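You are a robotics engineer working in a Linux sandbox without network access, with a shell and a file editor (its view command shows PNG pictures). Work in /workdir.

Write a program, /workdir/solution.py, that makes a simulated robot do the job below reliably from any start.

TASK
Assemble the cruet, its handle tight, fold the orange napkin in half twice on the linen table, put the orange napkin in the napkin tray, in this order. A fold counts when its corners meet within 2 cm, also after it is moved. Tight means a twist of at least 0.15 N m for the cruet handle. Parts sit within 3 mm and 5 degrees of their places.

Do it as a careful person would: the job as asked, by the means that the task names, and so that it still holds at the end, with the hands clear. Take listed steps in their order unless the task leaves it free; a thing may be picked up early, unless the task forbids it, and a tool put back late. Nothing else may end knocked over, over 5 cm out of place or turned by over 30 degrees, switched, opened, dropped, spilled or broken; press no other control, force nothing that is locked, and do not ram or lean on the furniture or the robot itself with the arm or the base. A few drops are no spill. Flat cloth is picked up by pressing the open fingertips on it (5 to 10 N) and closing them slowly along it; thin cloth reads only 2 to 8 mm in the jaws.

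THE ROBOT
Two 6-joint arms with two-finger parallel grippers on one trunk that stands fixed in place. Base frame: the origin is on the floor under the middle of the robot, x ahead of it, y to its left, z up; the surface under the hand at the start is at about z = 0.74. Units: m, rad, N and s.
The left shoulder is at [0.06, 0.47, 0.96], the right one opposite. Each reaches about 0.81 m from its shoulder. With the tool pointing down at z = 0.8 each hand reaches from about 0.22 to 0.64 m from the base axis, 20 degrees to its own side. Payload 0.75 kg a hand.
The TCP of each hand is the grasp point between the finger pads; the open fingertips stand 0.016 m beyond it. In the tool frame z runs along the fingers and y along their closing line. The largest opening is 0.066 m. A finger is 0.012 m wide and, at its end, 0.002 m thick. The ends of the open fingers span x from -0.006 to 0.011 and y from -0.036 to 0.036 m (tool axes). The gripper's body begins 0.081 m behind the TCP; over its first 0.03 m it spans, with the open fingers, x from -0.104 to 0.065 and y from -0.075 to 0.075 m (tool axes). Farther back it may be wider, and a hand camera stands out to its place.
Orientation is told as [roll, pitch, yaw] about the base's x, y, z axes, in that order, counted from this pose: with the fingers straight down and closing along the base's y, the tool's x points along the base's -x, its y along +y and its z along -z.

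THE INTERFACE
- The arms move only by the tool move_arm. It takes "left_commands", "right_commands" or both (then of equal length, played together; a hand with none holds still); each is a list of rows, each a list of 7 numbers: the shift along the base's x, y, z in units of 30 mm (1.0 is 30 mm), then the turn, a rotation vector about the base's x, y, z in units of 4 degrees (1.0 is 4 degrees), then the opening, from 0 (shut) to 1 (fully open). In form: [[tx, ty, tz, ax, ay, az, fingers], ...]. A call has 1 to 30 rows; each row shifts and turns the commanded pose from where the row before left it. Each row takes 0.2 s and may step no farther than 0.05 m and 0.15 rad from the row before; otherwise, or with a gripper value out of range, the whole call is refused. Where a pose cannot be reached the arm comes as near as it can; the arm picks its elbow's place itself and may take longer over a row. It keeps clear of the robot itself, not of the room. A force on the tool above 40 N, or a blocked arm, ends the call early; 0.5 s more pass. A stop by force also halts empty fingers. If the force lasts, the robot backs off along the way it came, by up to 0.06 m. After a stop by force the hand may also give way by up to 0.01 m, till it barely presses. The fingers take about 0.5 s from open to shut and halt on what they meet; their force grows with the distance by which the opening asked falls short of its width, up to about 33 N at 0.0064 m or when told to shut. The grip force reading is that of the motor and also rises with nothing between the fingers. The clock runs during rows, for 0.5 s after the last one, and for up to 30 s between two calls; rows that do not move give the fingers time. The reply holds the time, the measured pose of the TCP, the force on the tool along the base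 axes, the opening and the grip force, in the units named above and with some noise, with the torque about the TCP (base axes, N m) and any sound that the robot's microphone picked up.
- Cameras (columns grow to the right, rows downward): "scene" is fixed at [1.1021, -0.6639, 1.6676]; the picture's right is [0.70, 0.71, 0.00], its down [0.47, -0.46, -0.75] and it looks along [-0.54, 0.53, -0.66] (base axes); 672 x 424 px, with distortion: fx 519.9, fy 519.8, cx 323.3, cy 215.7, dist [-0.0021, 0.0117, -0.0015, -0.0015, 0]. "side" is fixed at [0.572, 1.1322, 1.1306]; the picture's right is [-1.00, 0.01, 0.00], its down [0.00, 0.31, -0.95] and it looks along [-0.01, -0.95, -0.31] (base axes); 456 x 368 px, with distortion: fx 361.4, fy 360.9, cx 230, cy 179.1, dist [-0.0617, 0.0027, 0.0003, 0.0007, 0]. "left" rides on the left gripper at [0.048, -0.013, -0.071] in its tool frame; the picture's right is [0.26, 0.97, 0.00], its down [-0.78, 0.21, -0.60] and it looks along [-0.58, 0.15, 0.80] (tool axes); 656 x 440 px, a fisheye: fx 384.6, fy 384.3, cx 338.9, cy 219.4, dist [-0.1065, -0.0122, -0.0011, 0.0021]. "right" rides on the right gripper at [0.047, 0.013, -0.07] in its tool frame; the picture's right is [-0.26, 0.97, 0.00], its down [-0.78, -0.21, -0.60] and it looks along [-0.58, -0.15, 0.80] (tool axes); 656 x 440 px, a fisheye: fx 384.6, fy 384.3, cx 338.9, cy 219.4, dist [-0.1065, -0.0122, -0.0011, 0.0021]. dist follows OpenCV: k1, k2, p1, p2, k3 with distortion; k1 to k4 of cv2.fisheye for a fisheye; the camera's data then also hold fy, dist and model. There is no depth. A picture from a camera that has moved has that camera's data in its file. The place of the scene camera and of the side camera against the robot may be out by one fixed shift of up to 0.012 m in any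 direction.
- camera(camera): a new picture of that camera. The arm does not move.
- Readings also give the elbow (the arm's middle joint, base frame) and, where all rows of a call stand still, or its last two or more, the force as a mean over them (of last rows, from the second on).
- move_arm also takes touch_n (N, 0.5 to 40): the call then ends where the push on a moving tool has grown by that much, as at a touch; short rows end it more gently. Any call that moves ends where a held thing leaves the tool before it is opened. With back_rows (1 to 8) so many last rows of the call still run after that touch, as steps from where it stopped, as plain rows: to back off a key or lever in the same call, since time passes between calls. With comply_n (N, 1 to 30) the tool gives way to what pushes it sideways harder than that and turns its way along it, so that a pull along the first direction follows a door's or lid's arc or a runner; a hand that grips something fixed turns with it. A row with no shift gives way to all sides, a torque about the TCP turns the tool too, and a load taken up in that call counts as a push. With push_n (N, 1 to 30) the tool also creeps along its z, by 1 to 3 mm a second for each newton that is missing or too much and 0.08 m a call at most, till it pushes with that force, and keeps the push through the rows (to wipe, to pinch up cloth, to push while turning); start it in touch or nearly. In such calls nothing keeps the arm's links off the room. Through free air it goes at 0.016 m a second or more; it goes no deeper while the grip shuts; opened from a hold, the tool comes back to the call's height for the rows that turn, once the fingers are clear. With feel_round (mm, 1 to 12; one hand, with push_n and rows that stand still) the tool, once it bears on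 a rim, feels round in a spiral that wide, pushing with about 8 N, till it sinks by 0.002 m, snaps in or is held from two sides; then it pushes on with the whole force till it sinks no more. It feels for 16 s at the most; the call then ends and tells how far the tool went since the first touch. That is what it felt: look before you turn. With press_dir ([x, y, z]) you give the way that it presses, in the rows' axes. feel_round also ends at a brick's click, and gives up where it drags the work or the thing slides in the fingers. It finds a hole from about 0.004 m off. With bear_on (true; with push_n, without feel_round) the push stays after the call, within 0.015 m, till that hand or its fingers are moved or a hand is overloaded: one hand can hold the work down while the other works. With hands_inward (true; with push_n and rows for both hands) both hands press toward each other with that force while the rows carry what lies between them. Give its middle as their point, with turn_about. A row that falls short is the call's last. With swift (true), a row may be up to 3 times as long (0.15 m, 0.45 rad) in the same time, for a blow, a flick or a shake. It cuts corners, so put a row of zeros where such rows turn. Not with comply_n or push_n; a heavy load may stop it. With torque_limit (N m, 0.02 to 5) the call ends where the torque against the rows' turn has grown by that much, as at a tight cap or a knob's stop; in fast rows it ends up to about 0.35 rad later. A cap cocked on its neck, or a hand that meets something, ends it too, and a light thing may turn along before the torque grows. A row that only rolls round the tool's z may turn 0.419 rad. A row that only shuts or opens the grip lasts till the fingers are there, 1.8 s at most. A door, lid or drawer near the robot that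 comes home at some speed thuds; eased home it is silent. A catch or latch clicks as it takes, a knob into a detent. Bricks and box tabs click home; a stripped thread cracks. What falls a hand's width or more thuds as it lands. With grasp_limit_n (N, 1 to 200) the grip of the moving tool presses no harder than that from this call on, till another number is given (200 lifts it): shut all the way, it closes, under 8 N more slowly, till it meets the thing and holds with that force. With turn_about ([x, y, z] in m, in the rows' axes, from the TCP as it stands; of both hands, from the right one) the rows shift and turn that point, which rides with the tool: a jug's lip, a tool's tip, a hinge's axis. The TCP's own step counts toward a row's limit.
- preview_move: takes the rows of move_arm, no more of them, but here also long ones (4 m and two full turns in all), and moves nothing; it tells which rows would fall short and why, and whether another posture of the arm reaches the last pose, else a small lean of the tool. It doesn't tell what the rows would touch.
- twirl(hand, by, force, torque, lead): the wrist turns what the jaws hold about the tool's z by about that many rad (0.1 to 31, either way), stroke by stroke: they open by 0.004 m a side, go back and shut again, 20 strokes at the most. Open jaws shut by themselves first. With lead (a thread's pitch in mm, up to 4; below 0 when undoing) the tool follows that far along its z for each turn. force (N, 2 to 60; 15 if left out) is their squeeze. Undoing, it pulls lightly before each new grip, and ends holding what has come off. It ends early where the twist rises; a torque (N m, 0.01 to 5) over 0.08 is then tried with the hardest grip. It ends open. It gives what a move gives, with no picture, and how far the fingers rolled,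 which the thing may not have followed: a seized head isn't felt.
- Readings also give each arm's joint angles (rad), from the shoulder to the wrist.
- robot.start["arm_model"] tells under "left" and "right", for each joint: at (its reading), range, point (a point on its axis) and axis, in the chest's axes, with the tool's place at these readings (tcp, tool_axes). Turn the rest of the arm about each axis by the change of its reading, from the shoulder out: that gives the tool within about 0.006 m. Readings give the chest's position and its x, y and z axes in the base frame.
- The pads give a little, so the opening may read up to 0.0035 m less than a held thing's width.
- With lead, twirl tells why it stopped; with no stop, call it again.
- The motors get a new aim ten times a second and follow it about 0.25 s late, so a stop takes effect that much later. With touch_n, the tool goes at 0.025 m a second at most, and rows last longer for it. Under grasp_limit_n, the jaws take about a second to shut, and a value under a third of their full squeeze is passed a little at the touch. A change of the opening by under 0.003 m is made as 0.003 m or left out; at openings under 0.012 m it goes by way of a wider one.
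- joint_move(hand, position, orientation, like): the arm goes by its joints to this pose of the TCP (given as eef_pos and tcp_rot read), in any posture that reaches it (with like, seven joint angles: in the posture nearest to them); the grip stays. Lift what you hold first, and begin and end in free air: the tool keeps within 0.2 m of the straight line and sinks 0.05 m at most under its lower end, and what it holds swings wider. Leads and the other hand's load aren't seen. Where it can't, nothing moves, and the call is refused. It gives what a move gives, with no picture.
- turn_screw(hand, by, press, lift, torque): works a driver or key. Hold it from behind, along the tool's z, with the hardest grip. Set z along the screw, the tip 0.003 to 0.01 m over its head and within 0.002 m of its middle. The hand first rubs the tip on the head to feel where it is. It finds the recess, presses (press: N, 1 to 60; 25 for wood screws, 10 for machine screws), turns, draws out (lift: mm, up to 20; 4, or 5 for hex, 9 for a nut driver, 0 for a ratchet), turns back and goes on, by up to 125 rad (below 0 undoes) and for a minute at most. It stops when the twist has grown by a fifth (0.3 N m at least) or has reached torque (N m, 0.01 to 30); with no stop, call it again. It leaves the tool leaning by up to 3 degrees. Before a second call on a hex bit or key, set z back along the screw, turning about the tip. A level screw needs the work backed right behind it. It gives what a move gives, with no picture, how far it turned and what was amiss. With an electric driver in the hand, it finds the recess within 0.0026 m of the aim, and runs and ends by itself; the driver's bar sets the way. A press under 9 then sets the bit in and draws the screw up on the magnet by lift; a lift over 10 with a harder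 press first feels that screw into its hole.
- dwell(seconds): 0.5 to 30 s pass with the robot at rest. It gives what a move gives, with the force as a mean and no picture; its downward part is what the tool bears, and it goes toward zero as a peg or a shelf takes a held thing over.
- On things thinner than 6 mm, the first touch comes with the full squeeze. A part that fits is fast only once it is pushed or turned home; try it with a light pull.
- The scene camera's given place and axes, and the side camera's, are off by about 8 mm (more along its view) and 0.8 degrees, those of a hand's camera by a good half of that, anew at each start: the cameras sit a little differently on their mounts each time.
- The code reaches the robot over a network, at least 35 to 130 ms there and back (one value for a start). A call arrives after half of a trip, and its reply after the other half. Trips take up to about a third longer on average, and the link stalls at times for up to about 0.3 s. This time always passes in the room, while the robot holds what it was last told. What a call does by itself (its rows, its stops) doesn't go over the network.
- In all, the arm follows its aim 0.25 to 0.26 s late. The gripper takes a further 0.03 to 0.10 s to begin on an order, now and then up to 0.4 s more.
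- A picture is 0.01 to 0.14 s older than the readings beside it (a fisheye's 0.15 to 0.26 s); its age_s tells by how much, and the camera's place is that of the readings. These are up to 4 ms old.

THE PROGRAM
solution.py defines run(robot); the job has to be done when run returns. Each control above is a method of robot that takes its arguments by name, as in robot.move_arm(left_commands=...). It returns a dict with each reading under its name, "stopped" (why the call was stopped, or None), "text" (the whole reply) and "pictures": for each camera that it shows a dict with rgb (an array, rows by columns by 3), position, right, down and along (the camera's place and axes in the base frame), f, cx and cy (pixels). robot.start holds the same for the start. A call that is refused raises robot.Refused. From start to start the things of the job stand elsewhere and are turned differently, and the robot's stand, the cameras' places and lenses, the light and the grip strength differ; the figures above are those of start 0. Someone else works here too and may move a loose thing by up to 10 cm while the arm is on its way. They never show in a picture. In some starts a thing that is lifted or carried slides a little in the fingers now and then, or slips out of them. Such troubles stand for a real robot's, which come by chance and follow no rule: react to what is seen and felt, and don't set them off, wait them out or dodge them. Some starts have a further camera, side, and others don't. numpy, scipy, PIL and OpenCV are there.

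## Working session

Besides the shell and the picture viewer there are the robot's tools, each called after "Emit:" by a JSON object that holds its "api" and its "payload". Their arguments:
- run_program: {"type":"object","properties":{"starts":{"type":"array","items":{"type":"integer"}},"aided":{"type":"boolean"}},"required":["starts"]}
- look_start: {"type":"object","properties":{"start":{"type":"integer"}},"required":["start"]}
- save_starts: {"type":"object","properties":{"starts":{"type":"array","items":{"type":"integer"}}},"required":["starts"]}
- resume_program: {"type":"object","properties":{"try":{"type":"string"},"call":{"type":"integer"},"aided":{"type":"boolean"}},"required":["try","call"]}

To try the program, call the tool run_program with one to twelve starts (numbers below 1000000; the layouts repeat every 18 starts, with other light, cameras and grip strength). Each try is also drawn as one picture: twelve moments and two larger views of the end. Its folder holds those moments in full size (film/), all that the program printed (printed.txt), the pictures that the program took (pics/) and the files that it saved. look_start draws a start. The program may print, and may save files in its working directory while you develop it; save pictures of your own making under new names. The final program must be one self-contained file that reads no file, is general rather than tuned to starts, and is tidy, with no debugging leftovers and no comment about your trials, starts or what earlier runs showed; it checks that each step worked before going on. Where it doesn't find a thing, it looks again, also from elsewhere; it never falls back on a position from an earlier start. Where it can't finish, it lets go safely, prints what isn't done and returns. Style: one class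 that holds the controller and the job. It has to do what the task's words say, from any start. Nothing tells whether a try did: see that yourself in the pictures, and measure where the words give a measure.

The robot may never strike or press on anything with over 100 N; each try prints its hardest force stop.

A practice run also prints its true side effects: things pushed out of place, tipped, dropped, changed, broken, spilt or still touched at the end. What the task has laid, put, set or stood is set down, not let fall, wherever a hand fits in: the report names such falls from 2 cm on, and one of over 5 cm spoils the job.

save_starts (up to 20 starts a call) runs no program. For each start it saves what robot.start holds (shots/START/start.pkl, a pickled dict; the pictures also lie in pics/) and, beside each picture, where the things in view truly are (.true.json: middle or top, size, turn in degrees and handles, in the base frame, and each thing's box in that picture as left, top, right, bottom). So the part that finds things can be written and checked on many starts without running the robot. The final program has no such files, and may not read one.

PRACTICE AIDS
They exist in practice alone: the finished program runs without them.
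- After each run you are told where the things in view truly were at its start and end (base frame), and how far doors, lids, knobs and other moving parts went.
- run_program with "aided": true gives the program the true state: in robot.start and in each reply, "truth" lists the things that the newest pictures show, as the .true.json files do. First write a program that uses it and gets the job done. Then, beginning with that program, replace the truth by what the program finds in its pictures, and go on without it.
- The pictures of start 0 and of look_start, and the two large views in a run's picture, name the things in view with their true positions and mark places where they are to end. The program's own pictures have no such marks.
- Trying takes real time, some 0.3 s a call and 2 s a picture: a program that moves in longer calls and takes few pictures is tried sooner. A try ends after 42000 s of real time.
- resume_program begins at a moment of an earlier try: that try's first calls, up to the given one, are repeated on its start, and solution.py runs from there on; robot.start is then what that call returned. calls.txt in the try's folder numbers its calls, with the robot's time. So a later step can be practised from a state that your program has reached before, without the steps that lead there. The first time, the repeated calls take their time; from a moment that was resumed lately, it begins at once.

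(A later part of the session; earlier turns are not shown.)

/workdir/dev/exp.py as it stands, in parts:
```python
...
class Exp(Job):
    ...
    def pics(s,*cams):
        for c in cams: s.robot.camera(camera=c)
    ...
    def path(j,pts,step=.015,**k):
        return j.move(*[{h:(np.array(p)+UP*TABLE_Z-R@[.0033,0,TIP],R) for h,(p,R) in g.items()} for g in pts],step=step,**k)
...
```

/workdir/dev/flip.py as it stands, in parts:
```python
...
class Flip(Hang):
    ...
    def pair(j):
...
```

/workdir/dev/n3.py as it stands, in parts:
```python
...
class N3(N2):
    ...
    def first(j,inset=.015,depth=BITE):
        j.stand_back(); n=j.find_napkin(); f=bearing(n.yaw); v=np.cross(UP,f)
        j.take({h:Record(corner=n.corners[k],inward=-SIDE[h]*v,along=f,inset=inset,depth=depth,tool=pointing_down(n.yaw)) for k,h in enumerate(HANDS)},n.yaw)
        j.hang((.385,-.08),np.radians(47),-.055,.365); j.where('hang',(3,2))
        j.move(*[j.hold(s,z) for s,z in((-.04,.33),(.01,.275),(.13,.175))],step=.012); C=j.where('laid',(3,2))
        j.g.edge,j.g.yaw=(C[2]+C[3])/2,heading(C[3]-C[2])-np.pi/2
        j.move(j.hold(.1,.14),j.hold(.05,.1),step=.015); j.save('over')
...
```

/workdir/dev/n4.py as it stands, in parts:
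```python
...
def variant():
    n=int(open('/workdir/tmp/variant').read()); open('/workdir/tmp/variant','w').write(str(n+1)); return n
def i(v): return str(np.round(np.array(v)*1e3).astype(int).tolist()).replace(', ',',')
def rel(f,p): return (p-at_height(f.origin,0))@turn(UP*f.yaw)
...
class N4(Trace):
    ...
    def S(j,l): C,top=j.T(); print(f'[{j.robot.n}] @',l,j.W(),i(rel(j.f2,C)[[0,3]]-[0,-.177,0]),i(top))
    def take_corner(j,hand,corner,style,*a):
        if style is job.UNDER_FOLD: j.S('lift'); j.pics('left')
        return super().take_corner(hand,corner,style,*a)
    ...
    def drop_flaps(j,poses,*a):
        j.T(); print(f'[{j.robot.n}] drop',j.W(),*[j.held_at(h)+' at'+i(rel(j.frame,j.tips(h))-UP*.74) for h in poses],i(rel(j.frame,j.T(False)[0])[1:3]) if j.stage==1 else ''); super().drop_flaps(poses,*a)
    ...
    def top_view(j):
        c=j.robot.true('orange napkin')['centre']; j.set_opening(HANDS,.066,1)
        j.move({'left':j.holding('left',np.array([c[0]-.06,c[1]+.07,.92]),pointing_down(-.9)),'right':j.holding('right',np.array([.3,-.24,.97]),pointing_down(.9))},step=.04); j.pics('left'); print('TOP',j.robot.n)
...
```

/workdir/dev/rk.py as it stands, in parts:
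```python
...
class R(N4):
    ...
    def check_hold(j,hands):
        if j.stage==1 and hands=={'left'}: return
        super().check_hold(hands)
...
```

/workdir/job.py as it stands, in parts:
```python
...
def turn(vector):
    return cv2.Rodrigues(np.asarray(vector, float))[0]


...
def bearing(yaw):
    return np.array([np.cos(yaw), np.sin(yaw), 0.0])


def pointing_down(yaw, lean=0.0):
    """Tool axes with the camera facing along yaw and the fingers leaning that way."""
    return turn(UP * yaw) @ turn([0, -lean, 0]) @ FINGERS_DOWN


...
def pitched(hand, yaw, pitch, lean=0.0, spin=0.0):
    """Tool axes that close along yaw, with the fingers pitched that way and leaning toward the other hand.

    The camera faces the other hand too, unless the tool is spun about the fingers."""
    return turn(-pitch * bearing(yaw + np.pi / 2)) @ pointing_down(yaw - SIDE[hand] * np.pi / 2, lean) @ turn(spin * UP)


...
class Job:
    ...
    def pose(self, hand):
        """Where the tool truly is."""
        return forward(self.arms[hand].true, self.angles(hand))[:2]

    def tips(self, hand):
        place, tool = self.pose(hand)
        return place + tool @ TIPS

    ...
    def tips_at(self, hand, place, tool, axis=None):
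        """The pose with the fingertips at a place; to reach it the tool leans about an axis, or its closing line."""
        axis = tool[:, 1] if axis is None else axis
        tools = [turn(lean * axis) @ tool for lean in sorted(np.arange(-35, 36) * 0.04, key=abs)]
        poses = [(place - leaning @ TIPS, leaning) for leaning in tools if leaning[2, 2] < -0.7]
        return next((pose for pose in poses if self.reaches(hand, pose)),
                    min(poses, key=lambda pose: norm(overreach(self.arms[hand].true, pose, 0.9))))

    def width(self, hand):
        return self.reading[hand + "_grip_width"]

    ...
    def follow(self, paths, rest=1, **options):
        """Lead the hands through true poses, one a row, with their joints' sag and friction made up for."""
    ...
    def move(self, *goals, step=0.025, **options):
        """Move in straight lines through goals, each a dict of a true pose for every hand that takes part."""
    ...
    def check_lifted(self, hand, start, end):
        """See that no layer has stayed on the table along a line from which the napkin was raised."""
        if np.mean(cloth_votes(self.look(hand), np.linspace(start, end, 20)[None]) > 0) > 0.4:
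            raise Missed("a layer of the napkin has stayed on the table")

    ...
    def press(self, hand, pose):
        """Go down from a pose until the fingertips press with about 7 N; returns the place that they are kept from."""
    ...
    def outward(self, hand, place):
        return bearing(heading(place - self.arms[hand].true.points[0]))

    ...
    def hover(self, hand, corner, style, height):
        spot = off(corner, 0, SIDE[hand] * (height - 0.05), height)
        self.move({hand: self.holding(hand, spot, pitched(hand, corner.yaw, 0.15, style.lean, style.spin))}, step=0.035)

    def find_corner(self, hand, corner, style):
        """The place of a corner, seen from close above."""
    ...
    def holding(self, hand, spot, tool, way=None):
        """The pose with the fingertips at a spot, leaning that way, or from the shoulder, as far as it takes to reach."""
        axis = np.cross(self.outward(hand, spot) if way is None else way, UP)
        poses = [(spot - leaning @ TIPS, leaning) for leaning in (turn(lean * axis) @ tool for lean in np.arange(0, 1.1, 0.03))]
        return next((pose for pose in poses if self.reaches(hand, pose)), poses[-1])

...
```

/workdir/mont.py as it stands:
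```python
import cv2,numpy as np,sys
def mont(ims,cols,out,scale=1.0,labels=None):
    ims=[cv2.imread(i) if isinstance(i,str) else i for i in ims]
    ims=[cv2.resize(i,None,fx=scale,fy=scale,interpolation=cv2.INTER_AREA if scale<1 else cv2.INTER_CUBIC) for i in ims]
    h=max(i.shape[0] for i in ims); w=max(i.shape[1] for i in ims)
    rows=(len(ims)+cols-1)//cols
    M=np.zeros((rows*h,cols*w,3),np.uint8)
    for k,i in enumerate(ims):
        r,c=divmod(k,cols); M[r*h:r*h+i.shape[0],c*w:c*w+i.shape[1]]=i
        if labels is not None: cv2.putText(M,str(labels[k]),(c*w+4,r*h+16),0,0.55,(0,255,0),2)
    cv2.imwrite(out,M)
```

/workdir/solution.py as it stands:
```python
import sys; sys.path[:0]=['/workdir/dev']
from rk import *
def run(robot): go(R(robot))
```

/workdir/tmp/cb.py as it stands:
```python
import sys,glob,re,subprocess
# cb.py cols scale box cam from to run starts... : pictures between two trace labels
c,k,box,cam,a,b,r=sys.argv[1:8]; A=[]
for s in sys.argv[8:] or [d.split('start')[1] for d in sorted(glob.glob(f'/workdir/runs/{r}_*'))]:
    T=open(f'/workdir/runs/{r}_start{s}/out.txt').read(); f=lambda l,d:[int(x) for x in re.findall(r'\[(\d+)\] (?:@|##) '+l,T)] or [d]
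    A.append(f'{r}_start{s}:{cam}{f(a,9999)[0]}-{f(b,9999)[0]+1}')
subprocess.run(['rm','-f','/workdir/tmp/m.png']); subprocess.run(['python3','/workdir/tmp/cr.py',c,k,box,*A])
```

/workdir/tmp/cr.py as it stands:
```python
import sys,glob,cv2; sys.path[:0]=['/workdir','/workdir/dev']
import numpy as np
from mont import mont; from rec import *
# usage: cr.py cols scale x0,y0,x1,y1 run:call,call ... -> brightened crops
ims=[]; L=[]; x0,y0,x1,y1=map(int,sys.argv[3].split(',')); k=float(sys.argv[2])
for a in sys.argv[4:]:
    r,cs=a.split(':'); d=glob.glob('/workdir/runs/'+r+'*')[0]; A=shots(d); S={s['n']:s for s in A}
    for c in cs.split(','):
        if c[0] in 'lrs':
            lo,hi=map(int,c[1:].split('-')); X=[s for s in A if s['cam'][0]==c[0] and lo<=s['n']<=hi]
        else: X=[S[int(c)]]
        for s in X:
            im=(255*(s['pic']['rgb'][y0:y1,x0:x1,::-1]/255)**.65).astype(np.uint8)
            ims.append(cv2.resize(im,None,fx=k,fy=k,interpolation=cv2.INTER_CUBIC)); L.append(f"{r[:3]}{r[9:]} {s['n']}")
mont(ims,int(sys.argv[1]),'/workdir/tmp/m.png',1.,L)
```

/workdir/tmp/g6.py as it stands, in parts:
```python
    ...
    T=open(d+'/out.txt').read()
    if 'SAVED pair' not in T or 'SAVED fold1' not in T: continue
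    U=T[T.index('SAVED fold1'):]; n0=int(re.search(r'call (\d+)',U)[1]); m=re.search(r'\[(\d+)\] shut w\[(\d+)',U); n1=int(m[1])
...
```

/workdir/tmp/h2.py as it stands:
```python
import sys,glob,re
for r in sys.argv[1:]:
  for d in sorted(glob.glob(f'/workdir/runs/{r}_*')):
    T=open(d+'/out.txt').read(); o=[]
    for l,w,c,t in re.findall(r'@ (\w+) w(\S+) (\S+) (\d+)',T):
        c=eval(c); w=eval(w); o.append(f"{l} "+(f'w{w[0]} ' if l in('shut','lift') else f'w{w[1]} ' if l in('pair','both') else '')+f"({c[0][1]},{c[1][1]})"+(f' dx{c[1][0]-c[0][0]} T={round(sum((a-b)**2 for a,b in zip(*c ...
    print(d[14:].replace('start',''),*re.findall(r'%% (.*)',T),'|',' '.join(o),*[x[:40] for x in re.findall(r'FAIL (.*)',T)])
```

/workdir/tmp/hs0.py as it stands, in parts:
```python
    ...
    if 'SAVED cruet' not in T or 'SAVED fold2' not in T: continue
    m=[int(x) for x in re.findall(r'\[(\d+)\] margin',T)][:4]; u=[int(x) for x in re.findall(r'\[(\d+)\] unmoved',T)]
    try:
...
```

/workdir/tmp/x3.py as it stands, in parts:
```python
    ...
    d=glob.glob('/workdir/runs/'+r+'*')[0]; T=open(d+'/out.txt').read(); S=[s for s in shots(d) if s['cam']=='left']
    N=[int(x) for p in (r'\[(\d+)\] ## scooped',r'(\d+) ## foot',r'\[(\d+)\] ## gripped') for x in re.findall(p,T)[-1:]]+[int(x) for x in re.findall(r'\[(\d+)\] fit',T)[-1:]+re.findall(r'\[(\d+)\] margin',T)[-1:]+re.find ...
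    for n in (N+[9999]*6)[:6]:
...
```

View /workdir/tmp/m.png

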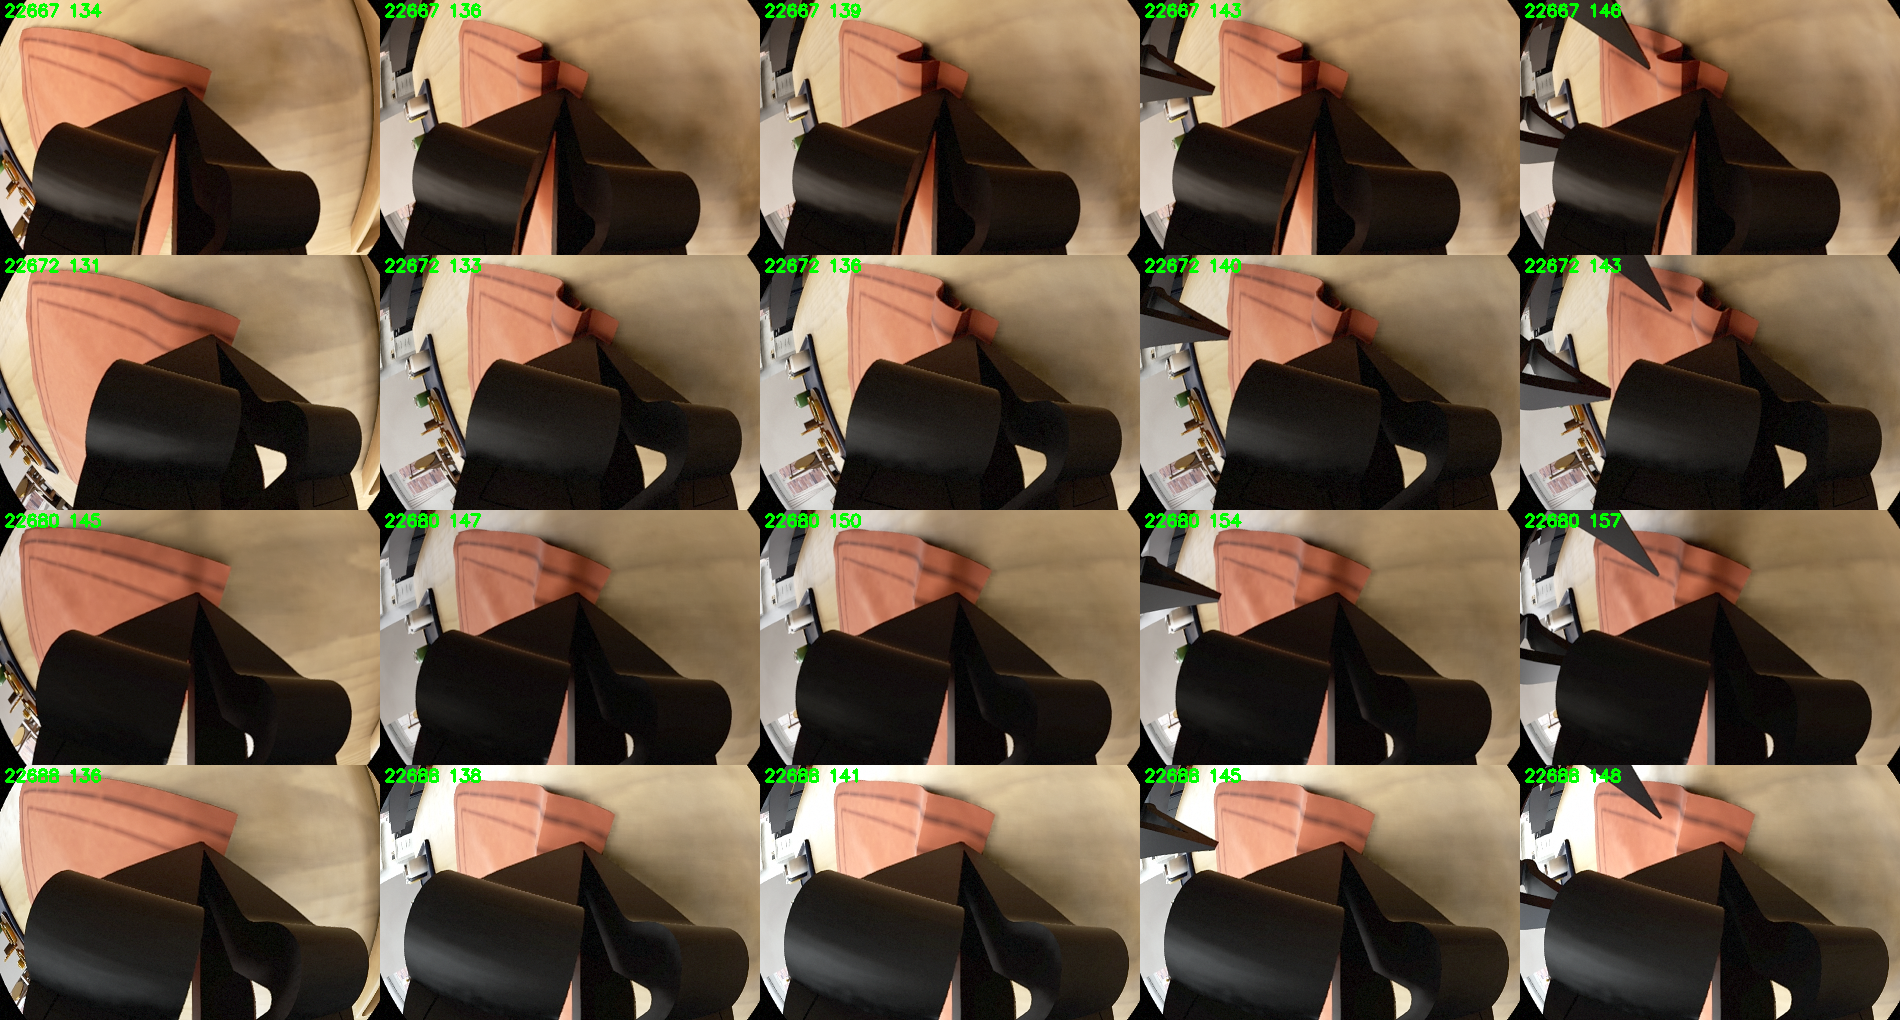

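```bash
cd /workdir && cat > dev/wn.py <<'E'
"""wide on-crease nip"""
from n4 import *
class Stop(Exception): pass
class W(N4):
    # (outer finger y, opening, tilt, rise)
    A=[(-.009,.064,.01,0),(-.030,.048,.012,0),(-.047,.033,.015,0),(-.042,.033,0,.0075),(-.058,0,0,.0075)]
    B=[(-.011,.060,.01,0),(-.035,.040,.012,0),(-.055,.020,.015,0),(-.063,.012,.02,0),(-.074,0,.02,0)]
    X=.017
    def assemble_cruet(j): pass
    def sweeper(j,fold,y,w,tilt,z):
        tool=turn(-tilt*bearing(fold.yaw))@pointing_down(fold.yaw)
        return j.tips_at('left',off(fold,j.X,y,z+.01)-w/2*tool[:,1],tool)
    def outer(j): return j.tips('left')+j.width('left')/2*j.pose('left')[1][:,1]
    def bite(j,fold):
        h='left'; first=j.P[0]; j.arms[h].opening=first[1]
        j.move({h:j.sweeper(fold,*first[:3],.06)},{h:j.sweeper(fold,*first[:3],.012)},step=.02)
        p=j.sweeper(fold,*first); shift=j.press(h,j.sweeper(fold,*first[:3],.005))-p[0]-p[1]@TIPS-.003*j.outward(h,p[0]); o=[]
        for a,b in zip(j.P,j.P[1:]):
            R=np.linspace(a,b,max(3,int((a[1]-b[1])/.007)+2))[1:]; poses=[(p+shift,t) for p,t in (j.sweeper(fold,*r) for r in R)]
            j.taken[h]=poses[-1]; j.follow({h:poses},rest=1 if b[1] else 4,openings=R[:,1]); j.pics(h)
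            q=rel(fold,j.outer()-UP*.74); o.append(i(q[1:])+'w%d'%(j.width(h)*1e4))
        print('%%',*o)
    def take_pair(j,fold,pair):
        j.f2=fold; fold.origin=j.find_corner('left',fold,UNDER_PAIR); j.S('flat'); j.bite(fold); j.S('shut')
        top,tool=off(fold,.023,j.TOP,.058),turn(-.8*bearing(fold.yaw))@pointing_down(fold.yaw)
        j.move({'left':j.holding('left',top,tool)},step=.015)
        j.check_hold(['left'])
        pair.origin=j.take_corner('right',pair,UNDER_FOLD,repeat(top-.02*bearing(fold.yaw))).origin
    def take_fold(j, fold, pair):
        j.S('pair')
        tool = pitched("right", pair.yaw + UNDER_FOLD.slants[1] + UNDER_FOLD.swivel, 0.7, 0.0, -0.1)
        poses = {"left": j.holding("left", off(fold, 0.015, j.TOP-.005, 0.04), j.pose("left")[1])}
        j.move({"right": j.holding("right", off(pair, *UNDER_FOLD.grip, 0.02), tool), **poses}, step=0.01)
        j.drop_flaps(poses, bearing(fold.yaw + np.pi / 2), 0.05)
        fold = Record(origin=off(fold, -0.015, -0.01), yaw=fold.yaw)
        j.hover("left", fold, UNDER_PAIR, 0.08); j.S('free')
        j.move({"right": j.holding("right", off(pair, 0.024, 0.046, 0.06), tool)}, step=0.01)
        j.check_lifted("right", off(pair, 0.025, 0.015), off(pair, 0.025, 0.045))
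        j.take_corner("left", fold, UNDER_PAIR, repeat(off(pair, 0.004, 0.046))); j.S('both')
    def set_down(j):
        if j.stage: print('FAIL',sys.exc_info()[1]); raise Stop
        super().set_down()
    def put_away(j): j.top_view(); raise Stop
def go(j):
    try: j.run()
    except Stop: pass
E
cat > tmp/x15.py <<'E'
import sys; sys.path[:0]=['/workdir/dev']
from wn import *
def run(robot):
    j=W(robot); j.P,j.TOP=((W.A,-.072),(W.B,-.085))[variant()%2]; go(j)
E
echo 0 > tmp/variant; cp tmp/x15.py solution.py; python3 -c "import solution"
```

```text
(no output)
```

Emit:
{"api": "run_program", "payload": {"starts": [67,72,80,81,88,75], "aided": true}}

```text
start 67: the program ran to its end; ended at 205 s after 159 calls; force stops 0; side effects: dinner napkin is still touched; picture: runs/227_start67/film.png
truly, at the start (base frame, m): salt pot middle [0.355, -0.272, 0.775], turned -90.0 degrees; pepper pot middle [0.355, -0.342, 0.775], turned -90.0 degrees; oregano pot middle [0.433, -0.45, 0.775], turned -90.0 degrees; mustard pot middle [0.352, -0.418, 0.775], turned -90.0 degrees; cruet column middle [0.5, -0.45, 0.771], turned -90.0 degrees; cruet handle middle [0.55, -0.42, 0.764], turned -90.0 degrees; orange napkin middle [0.399, -0.019, 0.741], its own corners [[0.197, 0.131, 0.741], [0.252, -0.22, 0.741], [0.599, -0.165, 0.741], [0.546, 0.177, 0.741]], 98% lying open; linen table top [0.545, -0.02, 0.74], turned -90.0 degrees; napkin tray top [0.445, 0.32, 0.745], turned -90.0 degrees; cruet tray middle [0.445, -0.36, 0.746], turned -90.0 degrees; cruet stand middle [0.489, -0.324, 0.783], turned -90.0 degrees
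truly, at the end (base frame, m): salt pot middle [0.355, -0.272, 0.775], turned -90.0 degrees; pepper pot middle [0.355, -0.342, 0.775], turned -90.0 degrees; oregano pot middle [0.433, -0.45, 0.775], turned -90.0 degrees; mustard pot middle [0.352, -0.418, 0.775], turned -90.0 degrees; cruet column middle [0.5, -0.45, 0.771], turned -90.0 degrees; cruet handle middle [0.55, -0.42, 0.764], turned -90.0 degrees; orange napkin middle [0.507, -0.045, 0.745], its own corners [[0.334, 0.007, 0.815], [0.605, -0.21, 0.741], [0.616, -0.213, 0.741], [0.313, -0.031, 0.741]], 51% lying open; linen table top [0.545, -0.02, 0.74], turned -90.0 degrees; napkin tray top [0.445, 0.32, 0.745], turned -90.0 degrees; napkin tray middle [0.445, 0.32, 0.755], turned -90.0 degrees; cruet stand middle [0.489, -0.324, 0.783], turned -90.0 degrees; cruet tray middle [0.445, -0.36, 0.746], turned -90.0 degrees

start 72: the program ran to its end; ended at 215 s after 158 calls; force stops 0; side effects: dinner napkin is still touched; picture: runs/227_start72/film.png
truly, at the start (base frame, m): salt pot middle [0.355, -0.272, 0.775], turned -90.0 degrees; pepper pot middle [0.355, -0.342, 0.775], turned -90.0 degrees; oregano pot middle [0.433, -0.45, 0.775], turned -90.0 degrees; mustard pot middle [0.352, -0.418, 0.775], turned -90.0 degrees; cruet column middle [0.5, -0.45, 0.771], turned -90.0 degrees; cruet handle middle [0.55, -0.42, 0.764], turned -90.0 degrees; orange napkin middle [0.452, 0.001, 0.741], its own corners [[0.273, 0.178, 0.741], [0.278, -0.178, 0.741], [0.629, -0.172, 0.741], [0.625, 0.174, 0.741]], 98% lying open; linen table top [0.545, -0.02, 0.74], turned -90.0 degrees; napkin tray top [0.445, 0.32, 0.745], turned -90.0 degrees; cruet tray middle [0.445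, -0.36, 0.746], turned -90.0 degrees; cruet stand middle [0.489, -0.324, 0.783], turned -90.0 degrees; napkin tray middle [0.445, 0.32, 0.755], turned -90.0 degrees
truly, at the end (base frame, m): salt pot middle [0.355, -0.272, 0.775], turned -90.0 degrees; pepper pot middle [0.355, -0.342, 0.775], turned -90.0 degrees; oregano pot middle [0.433, -0.45, 0.775], turned -90.0 degrees; mustard pot middle [0.352, -0.418, 0.775], turned -90.0 degrees; cruet column middle [0.5, -0.45, 0.771], turned -90.0 degrees; cruet handle middle [0.55, -0.42, 0.764], turned -90.0 degrees; orange napkin middle [0.501, -0.044, 0.746], its own corners [[0.33, 0.008, 0.819], [0.592, -0.212, 0.741], [0.607, -0.213, 0.741], [0.31, -0.024, 0.741]], 50% lying open; linen table top [0.545, -0.02, 0.74], turned -90.0 degrees; napkin tray top [0.445, 0.32, 0.745], turned -90.0 degrees; napkin tray middle [0.445, 0.32, 0.755], turned -90.0 degrees; cruet stand middle [0.489, -0.324, 0.783], turned -90.0 degrees; cruet tray middle [0.445, -0.36, 0.746], turned -90.0 degrees

start 80: the program ran to its end; ended at 227 s after 163 calls; force stops 0; side effects: dinner napkin is still touched; picture: runs/227_start80/film.png
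truly, at the start (base frame, m): salt pot middle [0.355, -0.272, 0.775], turned -90.0 degrees; pepper pot middle [0.355, -0.342, 0.775], turned -90.0 degrees; oregano pot middle [0.433, -0.45, 0.775], turned -90.0 degrees; mustard pot middle [0.352, -0.418, 0.775], turned -90.0 degrees; cruet column middle [0.5, -0.45, 0.771], turned -90.0 degrees; cruet handle middle [0.55, -0.42, 0.764], turned -90.0 degrees; orange napkin middle [0.472, -0.046, 0.741], its own corners [[0.296, 0.134, 0.741], [0.296, -0.222, 0.741], [0.647, -0.221, 0.741], [0.647, 0.125, 0.741]], 97% lying open; linen table top [0.545, -0.02, 0.74], turned -90.0 degrees; napkin tray top [0.445, 0.32, 0.745], turned -90.0 degrees; cruet tray middle [0.445, -0.36, 0.746], turned -90.0 degrees; cruet stand middle [0.489, -0.324, 0.783], turned -90.0 degrees; napkin tray middle [0.445, 0.32, 0.755], turned -90.0 degrees
truly, at the end (base frame, m): salt pot middle [0.355, -0.272, 0.775], turned -90.0 degrees; pepper pot middle [0.355, -0.342, 0.775], turned -90.0 degrees; oregano pot middle [0.433, -0.45, 0.775], turned -90.0 degrees; mustard pot middle [0.352, -0.418, 0.775], turned -90.0 degrees; cruet column middle [0.5, -0.45, 0.771], turned -90.0 degrees; cruet handle middle [0.55, -0.42, 0.764], turned -90.0 degrees; orange napkin middle [0.499, -0.051, 0.745], its own corners [[0.329, -0.01, 0.817], [0.596, -0.216, 0.741], [0.605, -0.218, 0.741], [0.306, -0.041, 0.741]], 51% lying open; linen table top [0.545, -0.02, 0.74], turned -90.0 degrees; napkin tray top [0.445, 0.32, 0.745], turned -90.0 degrees; napkin tray middle [0.445, 0.32, 0.755], turned -90.0 degrees; cruet stand middle [0.489, -0.324, 0.783], turned -90.0 degrees; cruet tray middle [0.445, -0.36, 0.746], turned -90.0 degrees

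start 81: the program ran to its end; ended at 243 s after 196 calls; force stops 0; side effects: none; picture: runs/227_start81/film.png
truly, at the start (base frame, m): salt pot middle [0.355, -0.272, 0.775], turned -90.0 degrees; pepper pot middle [0.355, -0.342, 0.775], turned -90.0 degrees; oregano pot middle [0.433, -0.45, 0.775], turned -90.0 degrees; mustard pot middle [0.352, -0.418, 0.775], turned -90.0 degrees; cruet column middle [0.5, -0.45, 0.771], turned -90.0 degrees; cruet handle middle [0.55, -0.42, 0.764], turned -90.0 degrees; orange napkin middle [0.502, -0.036, 0.741], its own corners [[0.314, 0.132, 0.741], [0.338, -0.223, 0.741], [0.688, -0.2, 0.741], [0.666, 0.146, 0.741]], 97% lying open; linen table top [0.545, -0.02, 0.74], turned -90.0 degrees; napkin tray top [0.445, 0.32, 0.745], turned -90.0 degrees; cruet stand middle [0.489, -0.324, 0.783], turned -90.0 degrees; cruet tray middle [0.445, -0.36, 0.746], turned -90.0 degrees; napkin tray middle [0.445, 0.32, 0.755], turned -90.0 degrees
truly, at the end (base frame, m): salt pot middle [0.355, -0.272, 0.775], turned -90.0 degrees; pepper pot middle [0.355, -0.342, 0.775], turned -90.0 degrees; oregano pot middle [0.433, -0.45, 0.775], turned -90.0 degrees; mustard pot middle [0.352, -0.418, 0.775], turned -90.0 degrees; cruet column middle [0.5, -0.45, 0.771], turned -90.0 degrees; cruet handle middle [0.55, -0.42, 0.764], turned -90.0 degrees; orange napkin middle [0.433, -0.063, 0.744], its own corners [[0.518, -0.135, 0.742], [0.49, -0.16, 0.742], [0.501, -0.16, 0.741], [0.5, -0.161, 0.743]], 26% lying open; linen table top [0.545, -0.02, 0.74], turned -90.0 degrees; napkin tray top [0.445, 0.32, 0.745], turned -90.0 degrees; cruet tray middle [0.445, -0.36, 0.746], turned -90.0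 degrees; cruet stand middle [0.489, -0.324, 0.783], turned -90.0 degrees; napkin tray middle [0.445, 0.32, 0.755], turned -90.0 degrees

start 88: the program ran to its end; ended at 219 s after 160 calls; force stops 0; side effects: dinner napkin is still touched; picture: runs/227_start88/film.png
truly, at the start (base frame, m): salt pot middle [0.355, -0.272, 0.775], turned -90.0 degrees; pepper pot middle [0.355, -0.342, 0.775], turned -90.0 degrees; oregano pot middle [0.433, -0.45, 0.775], turned -90.0 degrees; mustard pot middle [0.352, -0.418, 0.775], turned -90.0 degrees; cruet column middle [0.5, -0.45, 0.771], turned -90.0 degrees; cruet handle middle [0.55, -0.42, 0.764], turned -90.0 degrees; orange napkin middle [0.471, -0.002, 0.741], its own corners [[0.286, 0.169, 0.741], [0.304, -0.187, 0.741], [0.654, -0.168, 0.741], [0.638, 0.178, 0.741]], 97% lying open; linen table top [0.545, -0.02, 0.74], turned -90.0 degrees; napkin tray top [0.445, 0.32, 0.745], turned -90.0 degrees; cruet tray middle [0.445, -0.36, 0.746], turned -90.0 degrees; cruet stand middle [0.489, -0.324, 0.783], turned -90.0 degrees
truly, at the end (base frame, m): salt pot middle [0.355, -0.272, 0.775], turned -90.0 degrees; pepper pot middle [0.355, -0.342, 0.775], turned -90.0 degrees; oregano pot middle [0.433, -0.45, 0.775], turned -90.0 degrees; mustard pot middle [0.352, -0.418, 0.775], turned -90.0 degrees; cruet column middle [0.5, -0.45, 0.771], turned -90.0 degrees; cruet handle middle [0.55, -0.42, 0.764], turned -90.0 degrees; orange napkin middle [0.505, -0.033, 0.745], its own corners [[0.342, 0.035, 0.81], [0.586, -0.206, 0.742], [0.603, -0.208, 0.741], [0.313, -0.005, 0.741]], 50% lying open; linen table top [0.545, -0.02, 0.74], turned -90.0 degrees; napkin tray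 top [0.445, 0.32, 0.745], turned -90.0 degrees; napkin tray middle [0.445, 0.32, 0.755], turned -90.0 degrees; cruet stand middle [0.489, -0.324, 0.783], turned -90.0 degrees; cruet tray middle [0.445, -0.36, 0.746], turned -90.0 degrees

start 75: the program crashed; ended at 0 s after 0 calls; force stops 0; side effects: none; picture: runs/227_start75/film.png
truly, at the start (base frame, m): salt pot middle [0.355, -0.272, 0.775], turned -90.0 degrees; pepper pot middle [0.355, -0.342, 0.775], turned -90.0 degrees; oregano pot middle [0.433, -0.45, 0.775], turned -90.0 degrees; mustard pot middle [0.352, -0.418, 0.775], turned -90.0 degrees; cruet column middle [0.5, -0.45, 0.771], turned -90.0 degrees; cruet handle middle [0.55, -0.42, 0.764], turned -90.0 degrees; orange napkin middle [0.42, -0.032, 0.741], its own corners [[0.253, 0.156, 0.741], [0.235, -0.199, 0.741], [0.586, -0.215, 0.741], [0.603, 0.131, 0.741]], 98% lying open; linen table top [0.545, -0.02, 0.74], turned -90.0 degrees; napkin tray top [0.445, 0.32, 0.745], turned -90.0 degrees; cruet tray middle [0.445, -0.36, 0.746], turned -90.0 degrees; cruet stand middle [0.489, -0.324, 0.783], turned -90.0 degrees; napkin tray middle [0.445, 0.32, 0.755], turned -90.0 degrees
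truly, at the end (base frame, m): salt pot middle [0.355, -0.272, 0.775], turned -90.0 degrees; pepper pot middle [0.355, -0.342, 0.775], turned -90.0 degrees; oregano pot middle [0.433, -0.45, 0.775], turned -90.0 degrees; mustard pot middle [0.352, -0.418, 0.775], turned -90.0 degrees; cruet column middle [0.5, -0.45, 0.771], turned -90.0 degrees; cruet handle middle [0.55, -0.42, 0.764], turned -90.0 degrees; orange napkin middle [0.42, -0.032, 0.741], its own corners [[0.253, 0.156, 0.741], [0.235, -0.199, 0.741], [0.586, -0.215, 0.741], [0.603, 0.131, 0.741]], 98% lying open; linen table top [0.545, -0.02, 0.74], turned -90.0 degrees; napkin tray top [0.445, 0.32, 0.745], turned -90.0 degrees; cruet tray middle [0.445, -0.36, 0.746], turned -90.0 degrees; cruet stand middle [0.489, -0.324, 0.783], turned -90.0 degrees; napkin tray middle [0.445, 0.32, 0.755], turned -90.0 degrees
Traceback (most recent call last):
  File "solution.py", line 4, in run
    j=W(robot); j.P,j.TOP=((W.A,-.072),(W.B,-.085))[variant()%2]; go(j)
                                                    ~~~~~~~^^
  File "/workdir/dev/n4.py", line 6, in variant
    n=int(open('/workdir/tmp/variant').read()); open('/workdir/tmp/variant','w').write(str(n+1)); return n
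ValueError: invalid literal for int() with base 10: ''
```

```bash
cd /workdir; python3 tmp/h2.py 227 2>&1 | cut -c1-230 | head -3; rm -rf runs/227_start75;  python3 tmp/h2.py 227 | cut -c1-230|tail -3; python3 tmp/cb.py 5 1.0 170,100,550,350 l flat lift 227
```

```text
227_67 [-25,3]w484 [-43,3]w329 [-40,6]w328 [-51,5]w86 | flat (2,2) h6 shut w86 (-1,-3) h21 lift w86 (3,-9) pair w18 (10,-12) dx5 T=32 free (7,-15) a layer of the napkin has stayed on the 
227_72 [-30,0]w458 [-44,0]w333 [-41,5]w330 [-52,4]w88 | flat (5,7) h9 shut w88 (2,0) h22 lift w88 (9,-2) pair w18 (13,-4) dx-2 T=33 free (10,-6) a layer of the napkin has stayed on the 
227_75 | 
227_80 [-33,1]w380 [-50,1]w204 [-60,2]w99 [-71,4]w86 | flat (3,2) h9 shut w86 (-13,-19) h21 lift w88 (-6,-26) pair w16 (-12,-29) dx1 T=31 free (-12,-32) a layer of the napkin has stayed on the 
227_81 [-31,2]w405 [-52,2]w201 [-60,2]w126 [-68,3]w27 | flat (2,-1) h11 shut w27 (1,-17) h29 lift w27 (7,-23) pair w20 (2,-15) dx26 T=35 free (-1,-21) both w19 (21,1) dx24 T=34
227_88 [-27,2]w489 [-43,2]w337 [-41,7]w320 [-57,5]w23 | flat (6,6) h9 shut w23 (22,8) h18 lift w23 (31,3) pair w16 (31,1) dx-1 T=36 free (27,-3) a layer of the napkin has stayed on the 
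```

View /workdir/tmp/m.png

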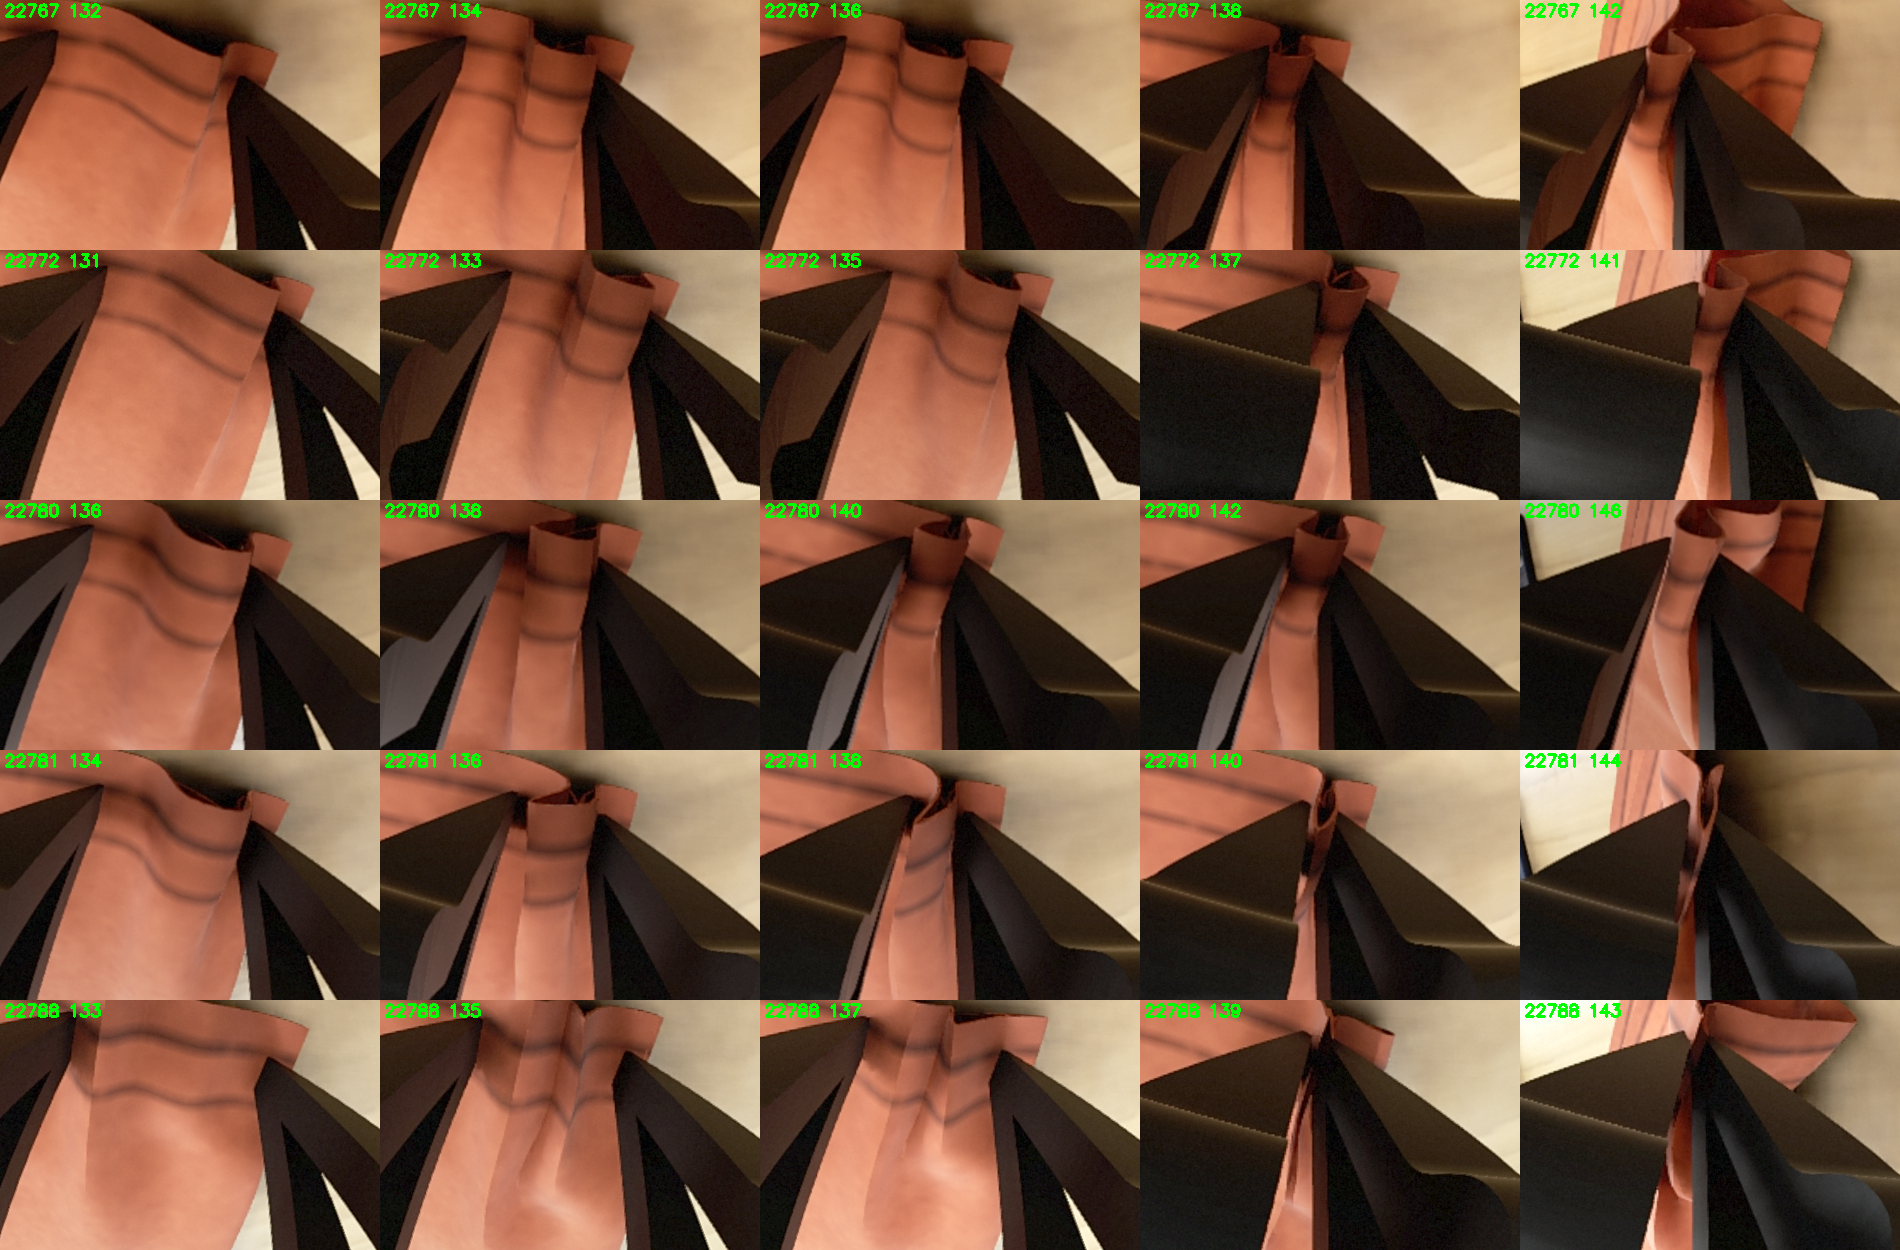

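```bash
cd /workdir; cat > tmp/cf.py <<'E'
import sys,re,subprocess
A=[]
for s in sys.argv[4:]:
    r,n=s.split('_'); T=open(f'/workdir/runs/{r}_start{n}/out.txt').read(); a=int(re.search(r'SAVED pair call (\d+)',T)[1]); b=int(re.search(r'SAVED held2 call (\d+)',T)[1])
    f=re.search(r'\[(\d+)\] fit',T[T.index('SAVED pair'):])[1]; m=re.search(r'\[(\d+)\] margin',T[T.index('SAVED pair'):])[1]
    A.append(f'{r}_start{n}:{f},l{int(m)-1}-{m}')
subprocess.run(['rm','-f','/workdir/tmp/m.png']); subprocess.run(['python3','/workdir/tmp/cr.py',*sys.argv[1:4],*A])
E
python3 tmp/cf.py 4 .72 0,0,656,400 208_67 208_72 208_75 207_59 207_55 200_54 208_66 208_65
```

```text
(no output)
```

View /workdir/tmp/m.png

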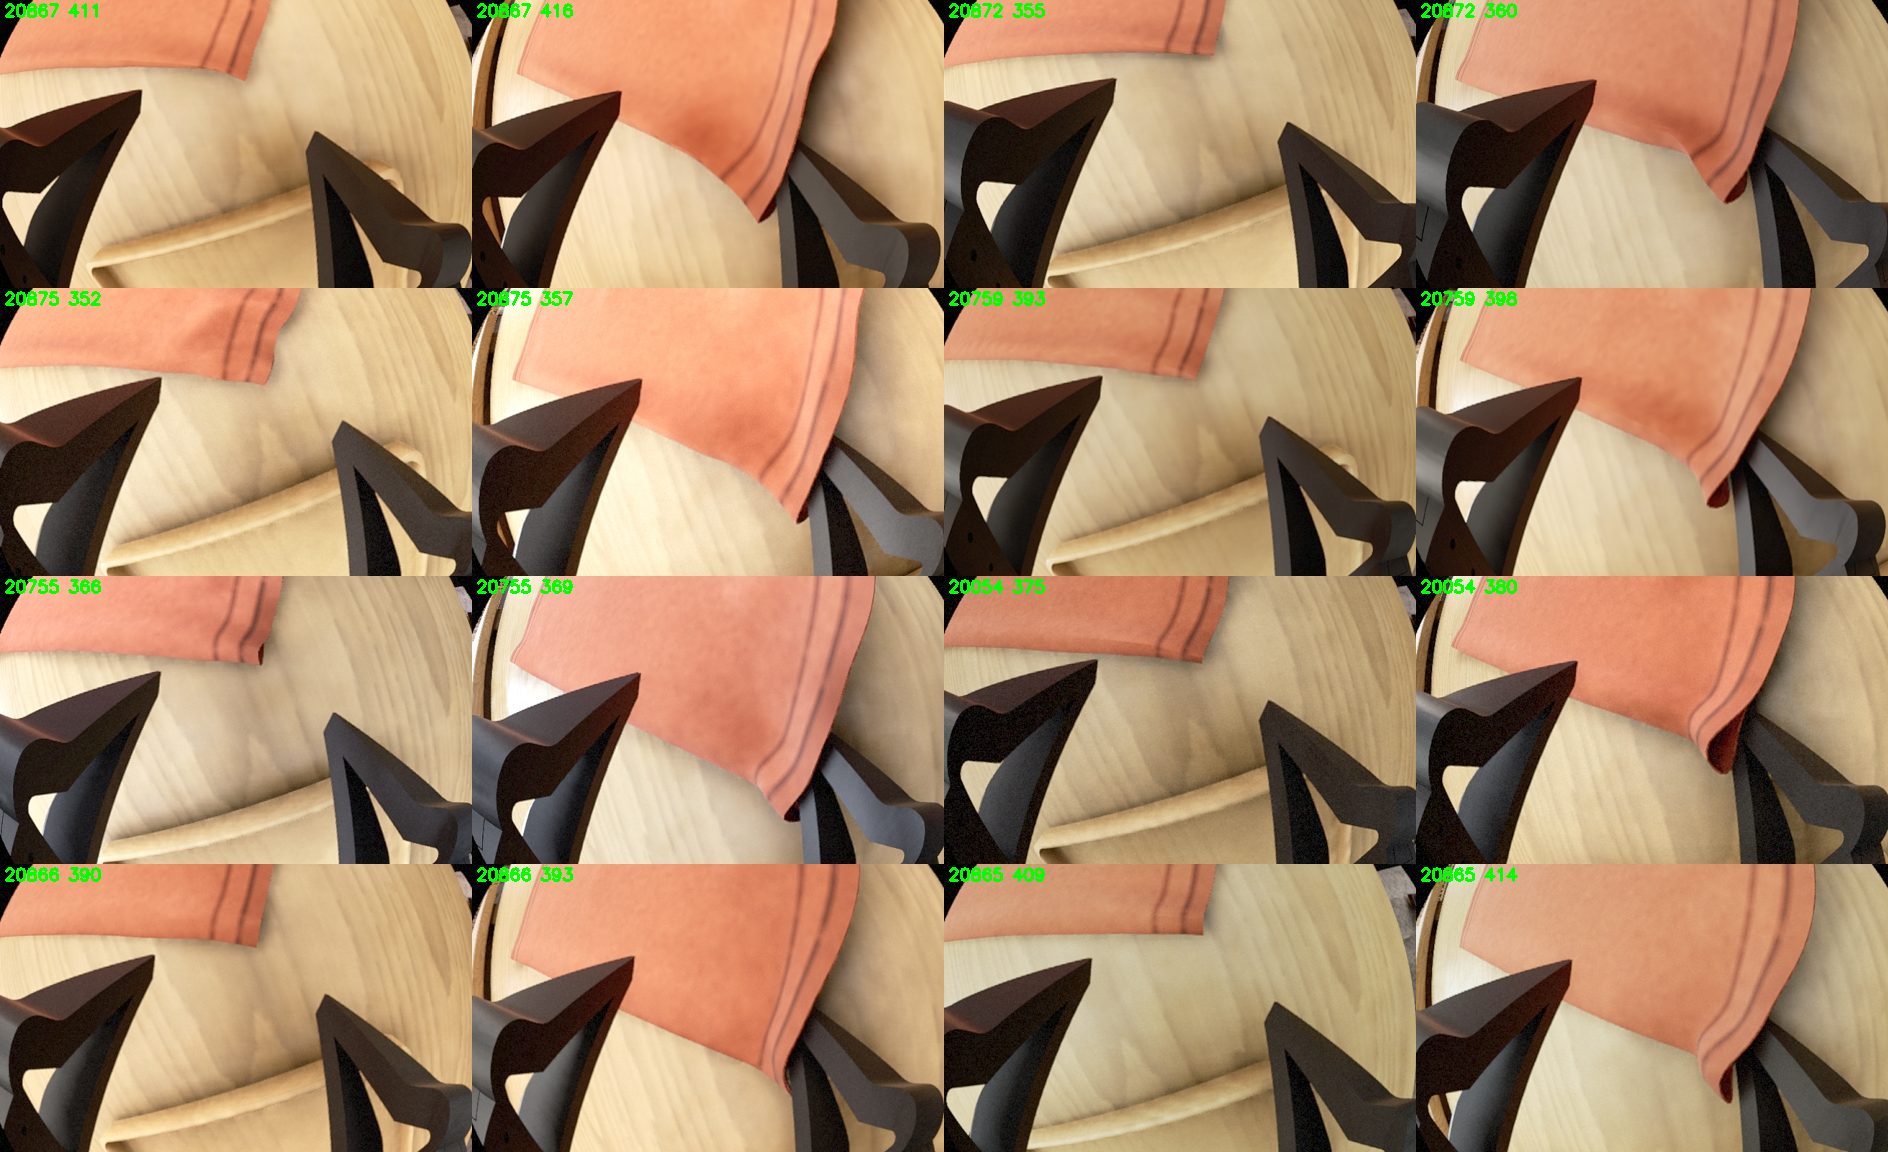

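```bash
cd /workdir; grep -h "!!\|\*\*" runs/223_*/out.txt | cut -c1-200; grep -n "@\|!!" runs/223_start88/out.txt | cut -c1-120; python3 tmp/cb.py 4 .72 0,0,656,400 l shut lift 223 68 72 75 80 88 89 90
```

```text
  ** [129] stopped in row 4 (left hand): the force on the tool passed its limit at 40 N (the readings are from after the 
  ** [176] out of reach, approached as far as the arm can: row 5 (row 5: the arm would meet the robot's body; short by 0. right hand out of reach, approached as far as the arm can: row 5 (row 5: the a
28:[129] @ flat w[658,398] [[0,8,1],[2,7,1]] 8
31:[144] @ shut w[23,0] [[-1,15,1],[1,11,0]] 22
32:[148] @ lift w[23,0] [[-6,15,1],[-2,8,1]] 71
34:[154] @ in w[23,601] [[-5,16,1],[-2,10,1]] 71
35:[158] @ free w[395,601] [[-6,13,1],[-2,10,1]] 42
36:[163] @ mid w[0,601] [[-6,13,1],[-2,10,1]] 35
41:[180] @ pair w[0,18] [[27,-80,6],[32,-81,1]] 28
```

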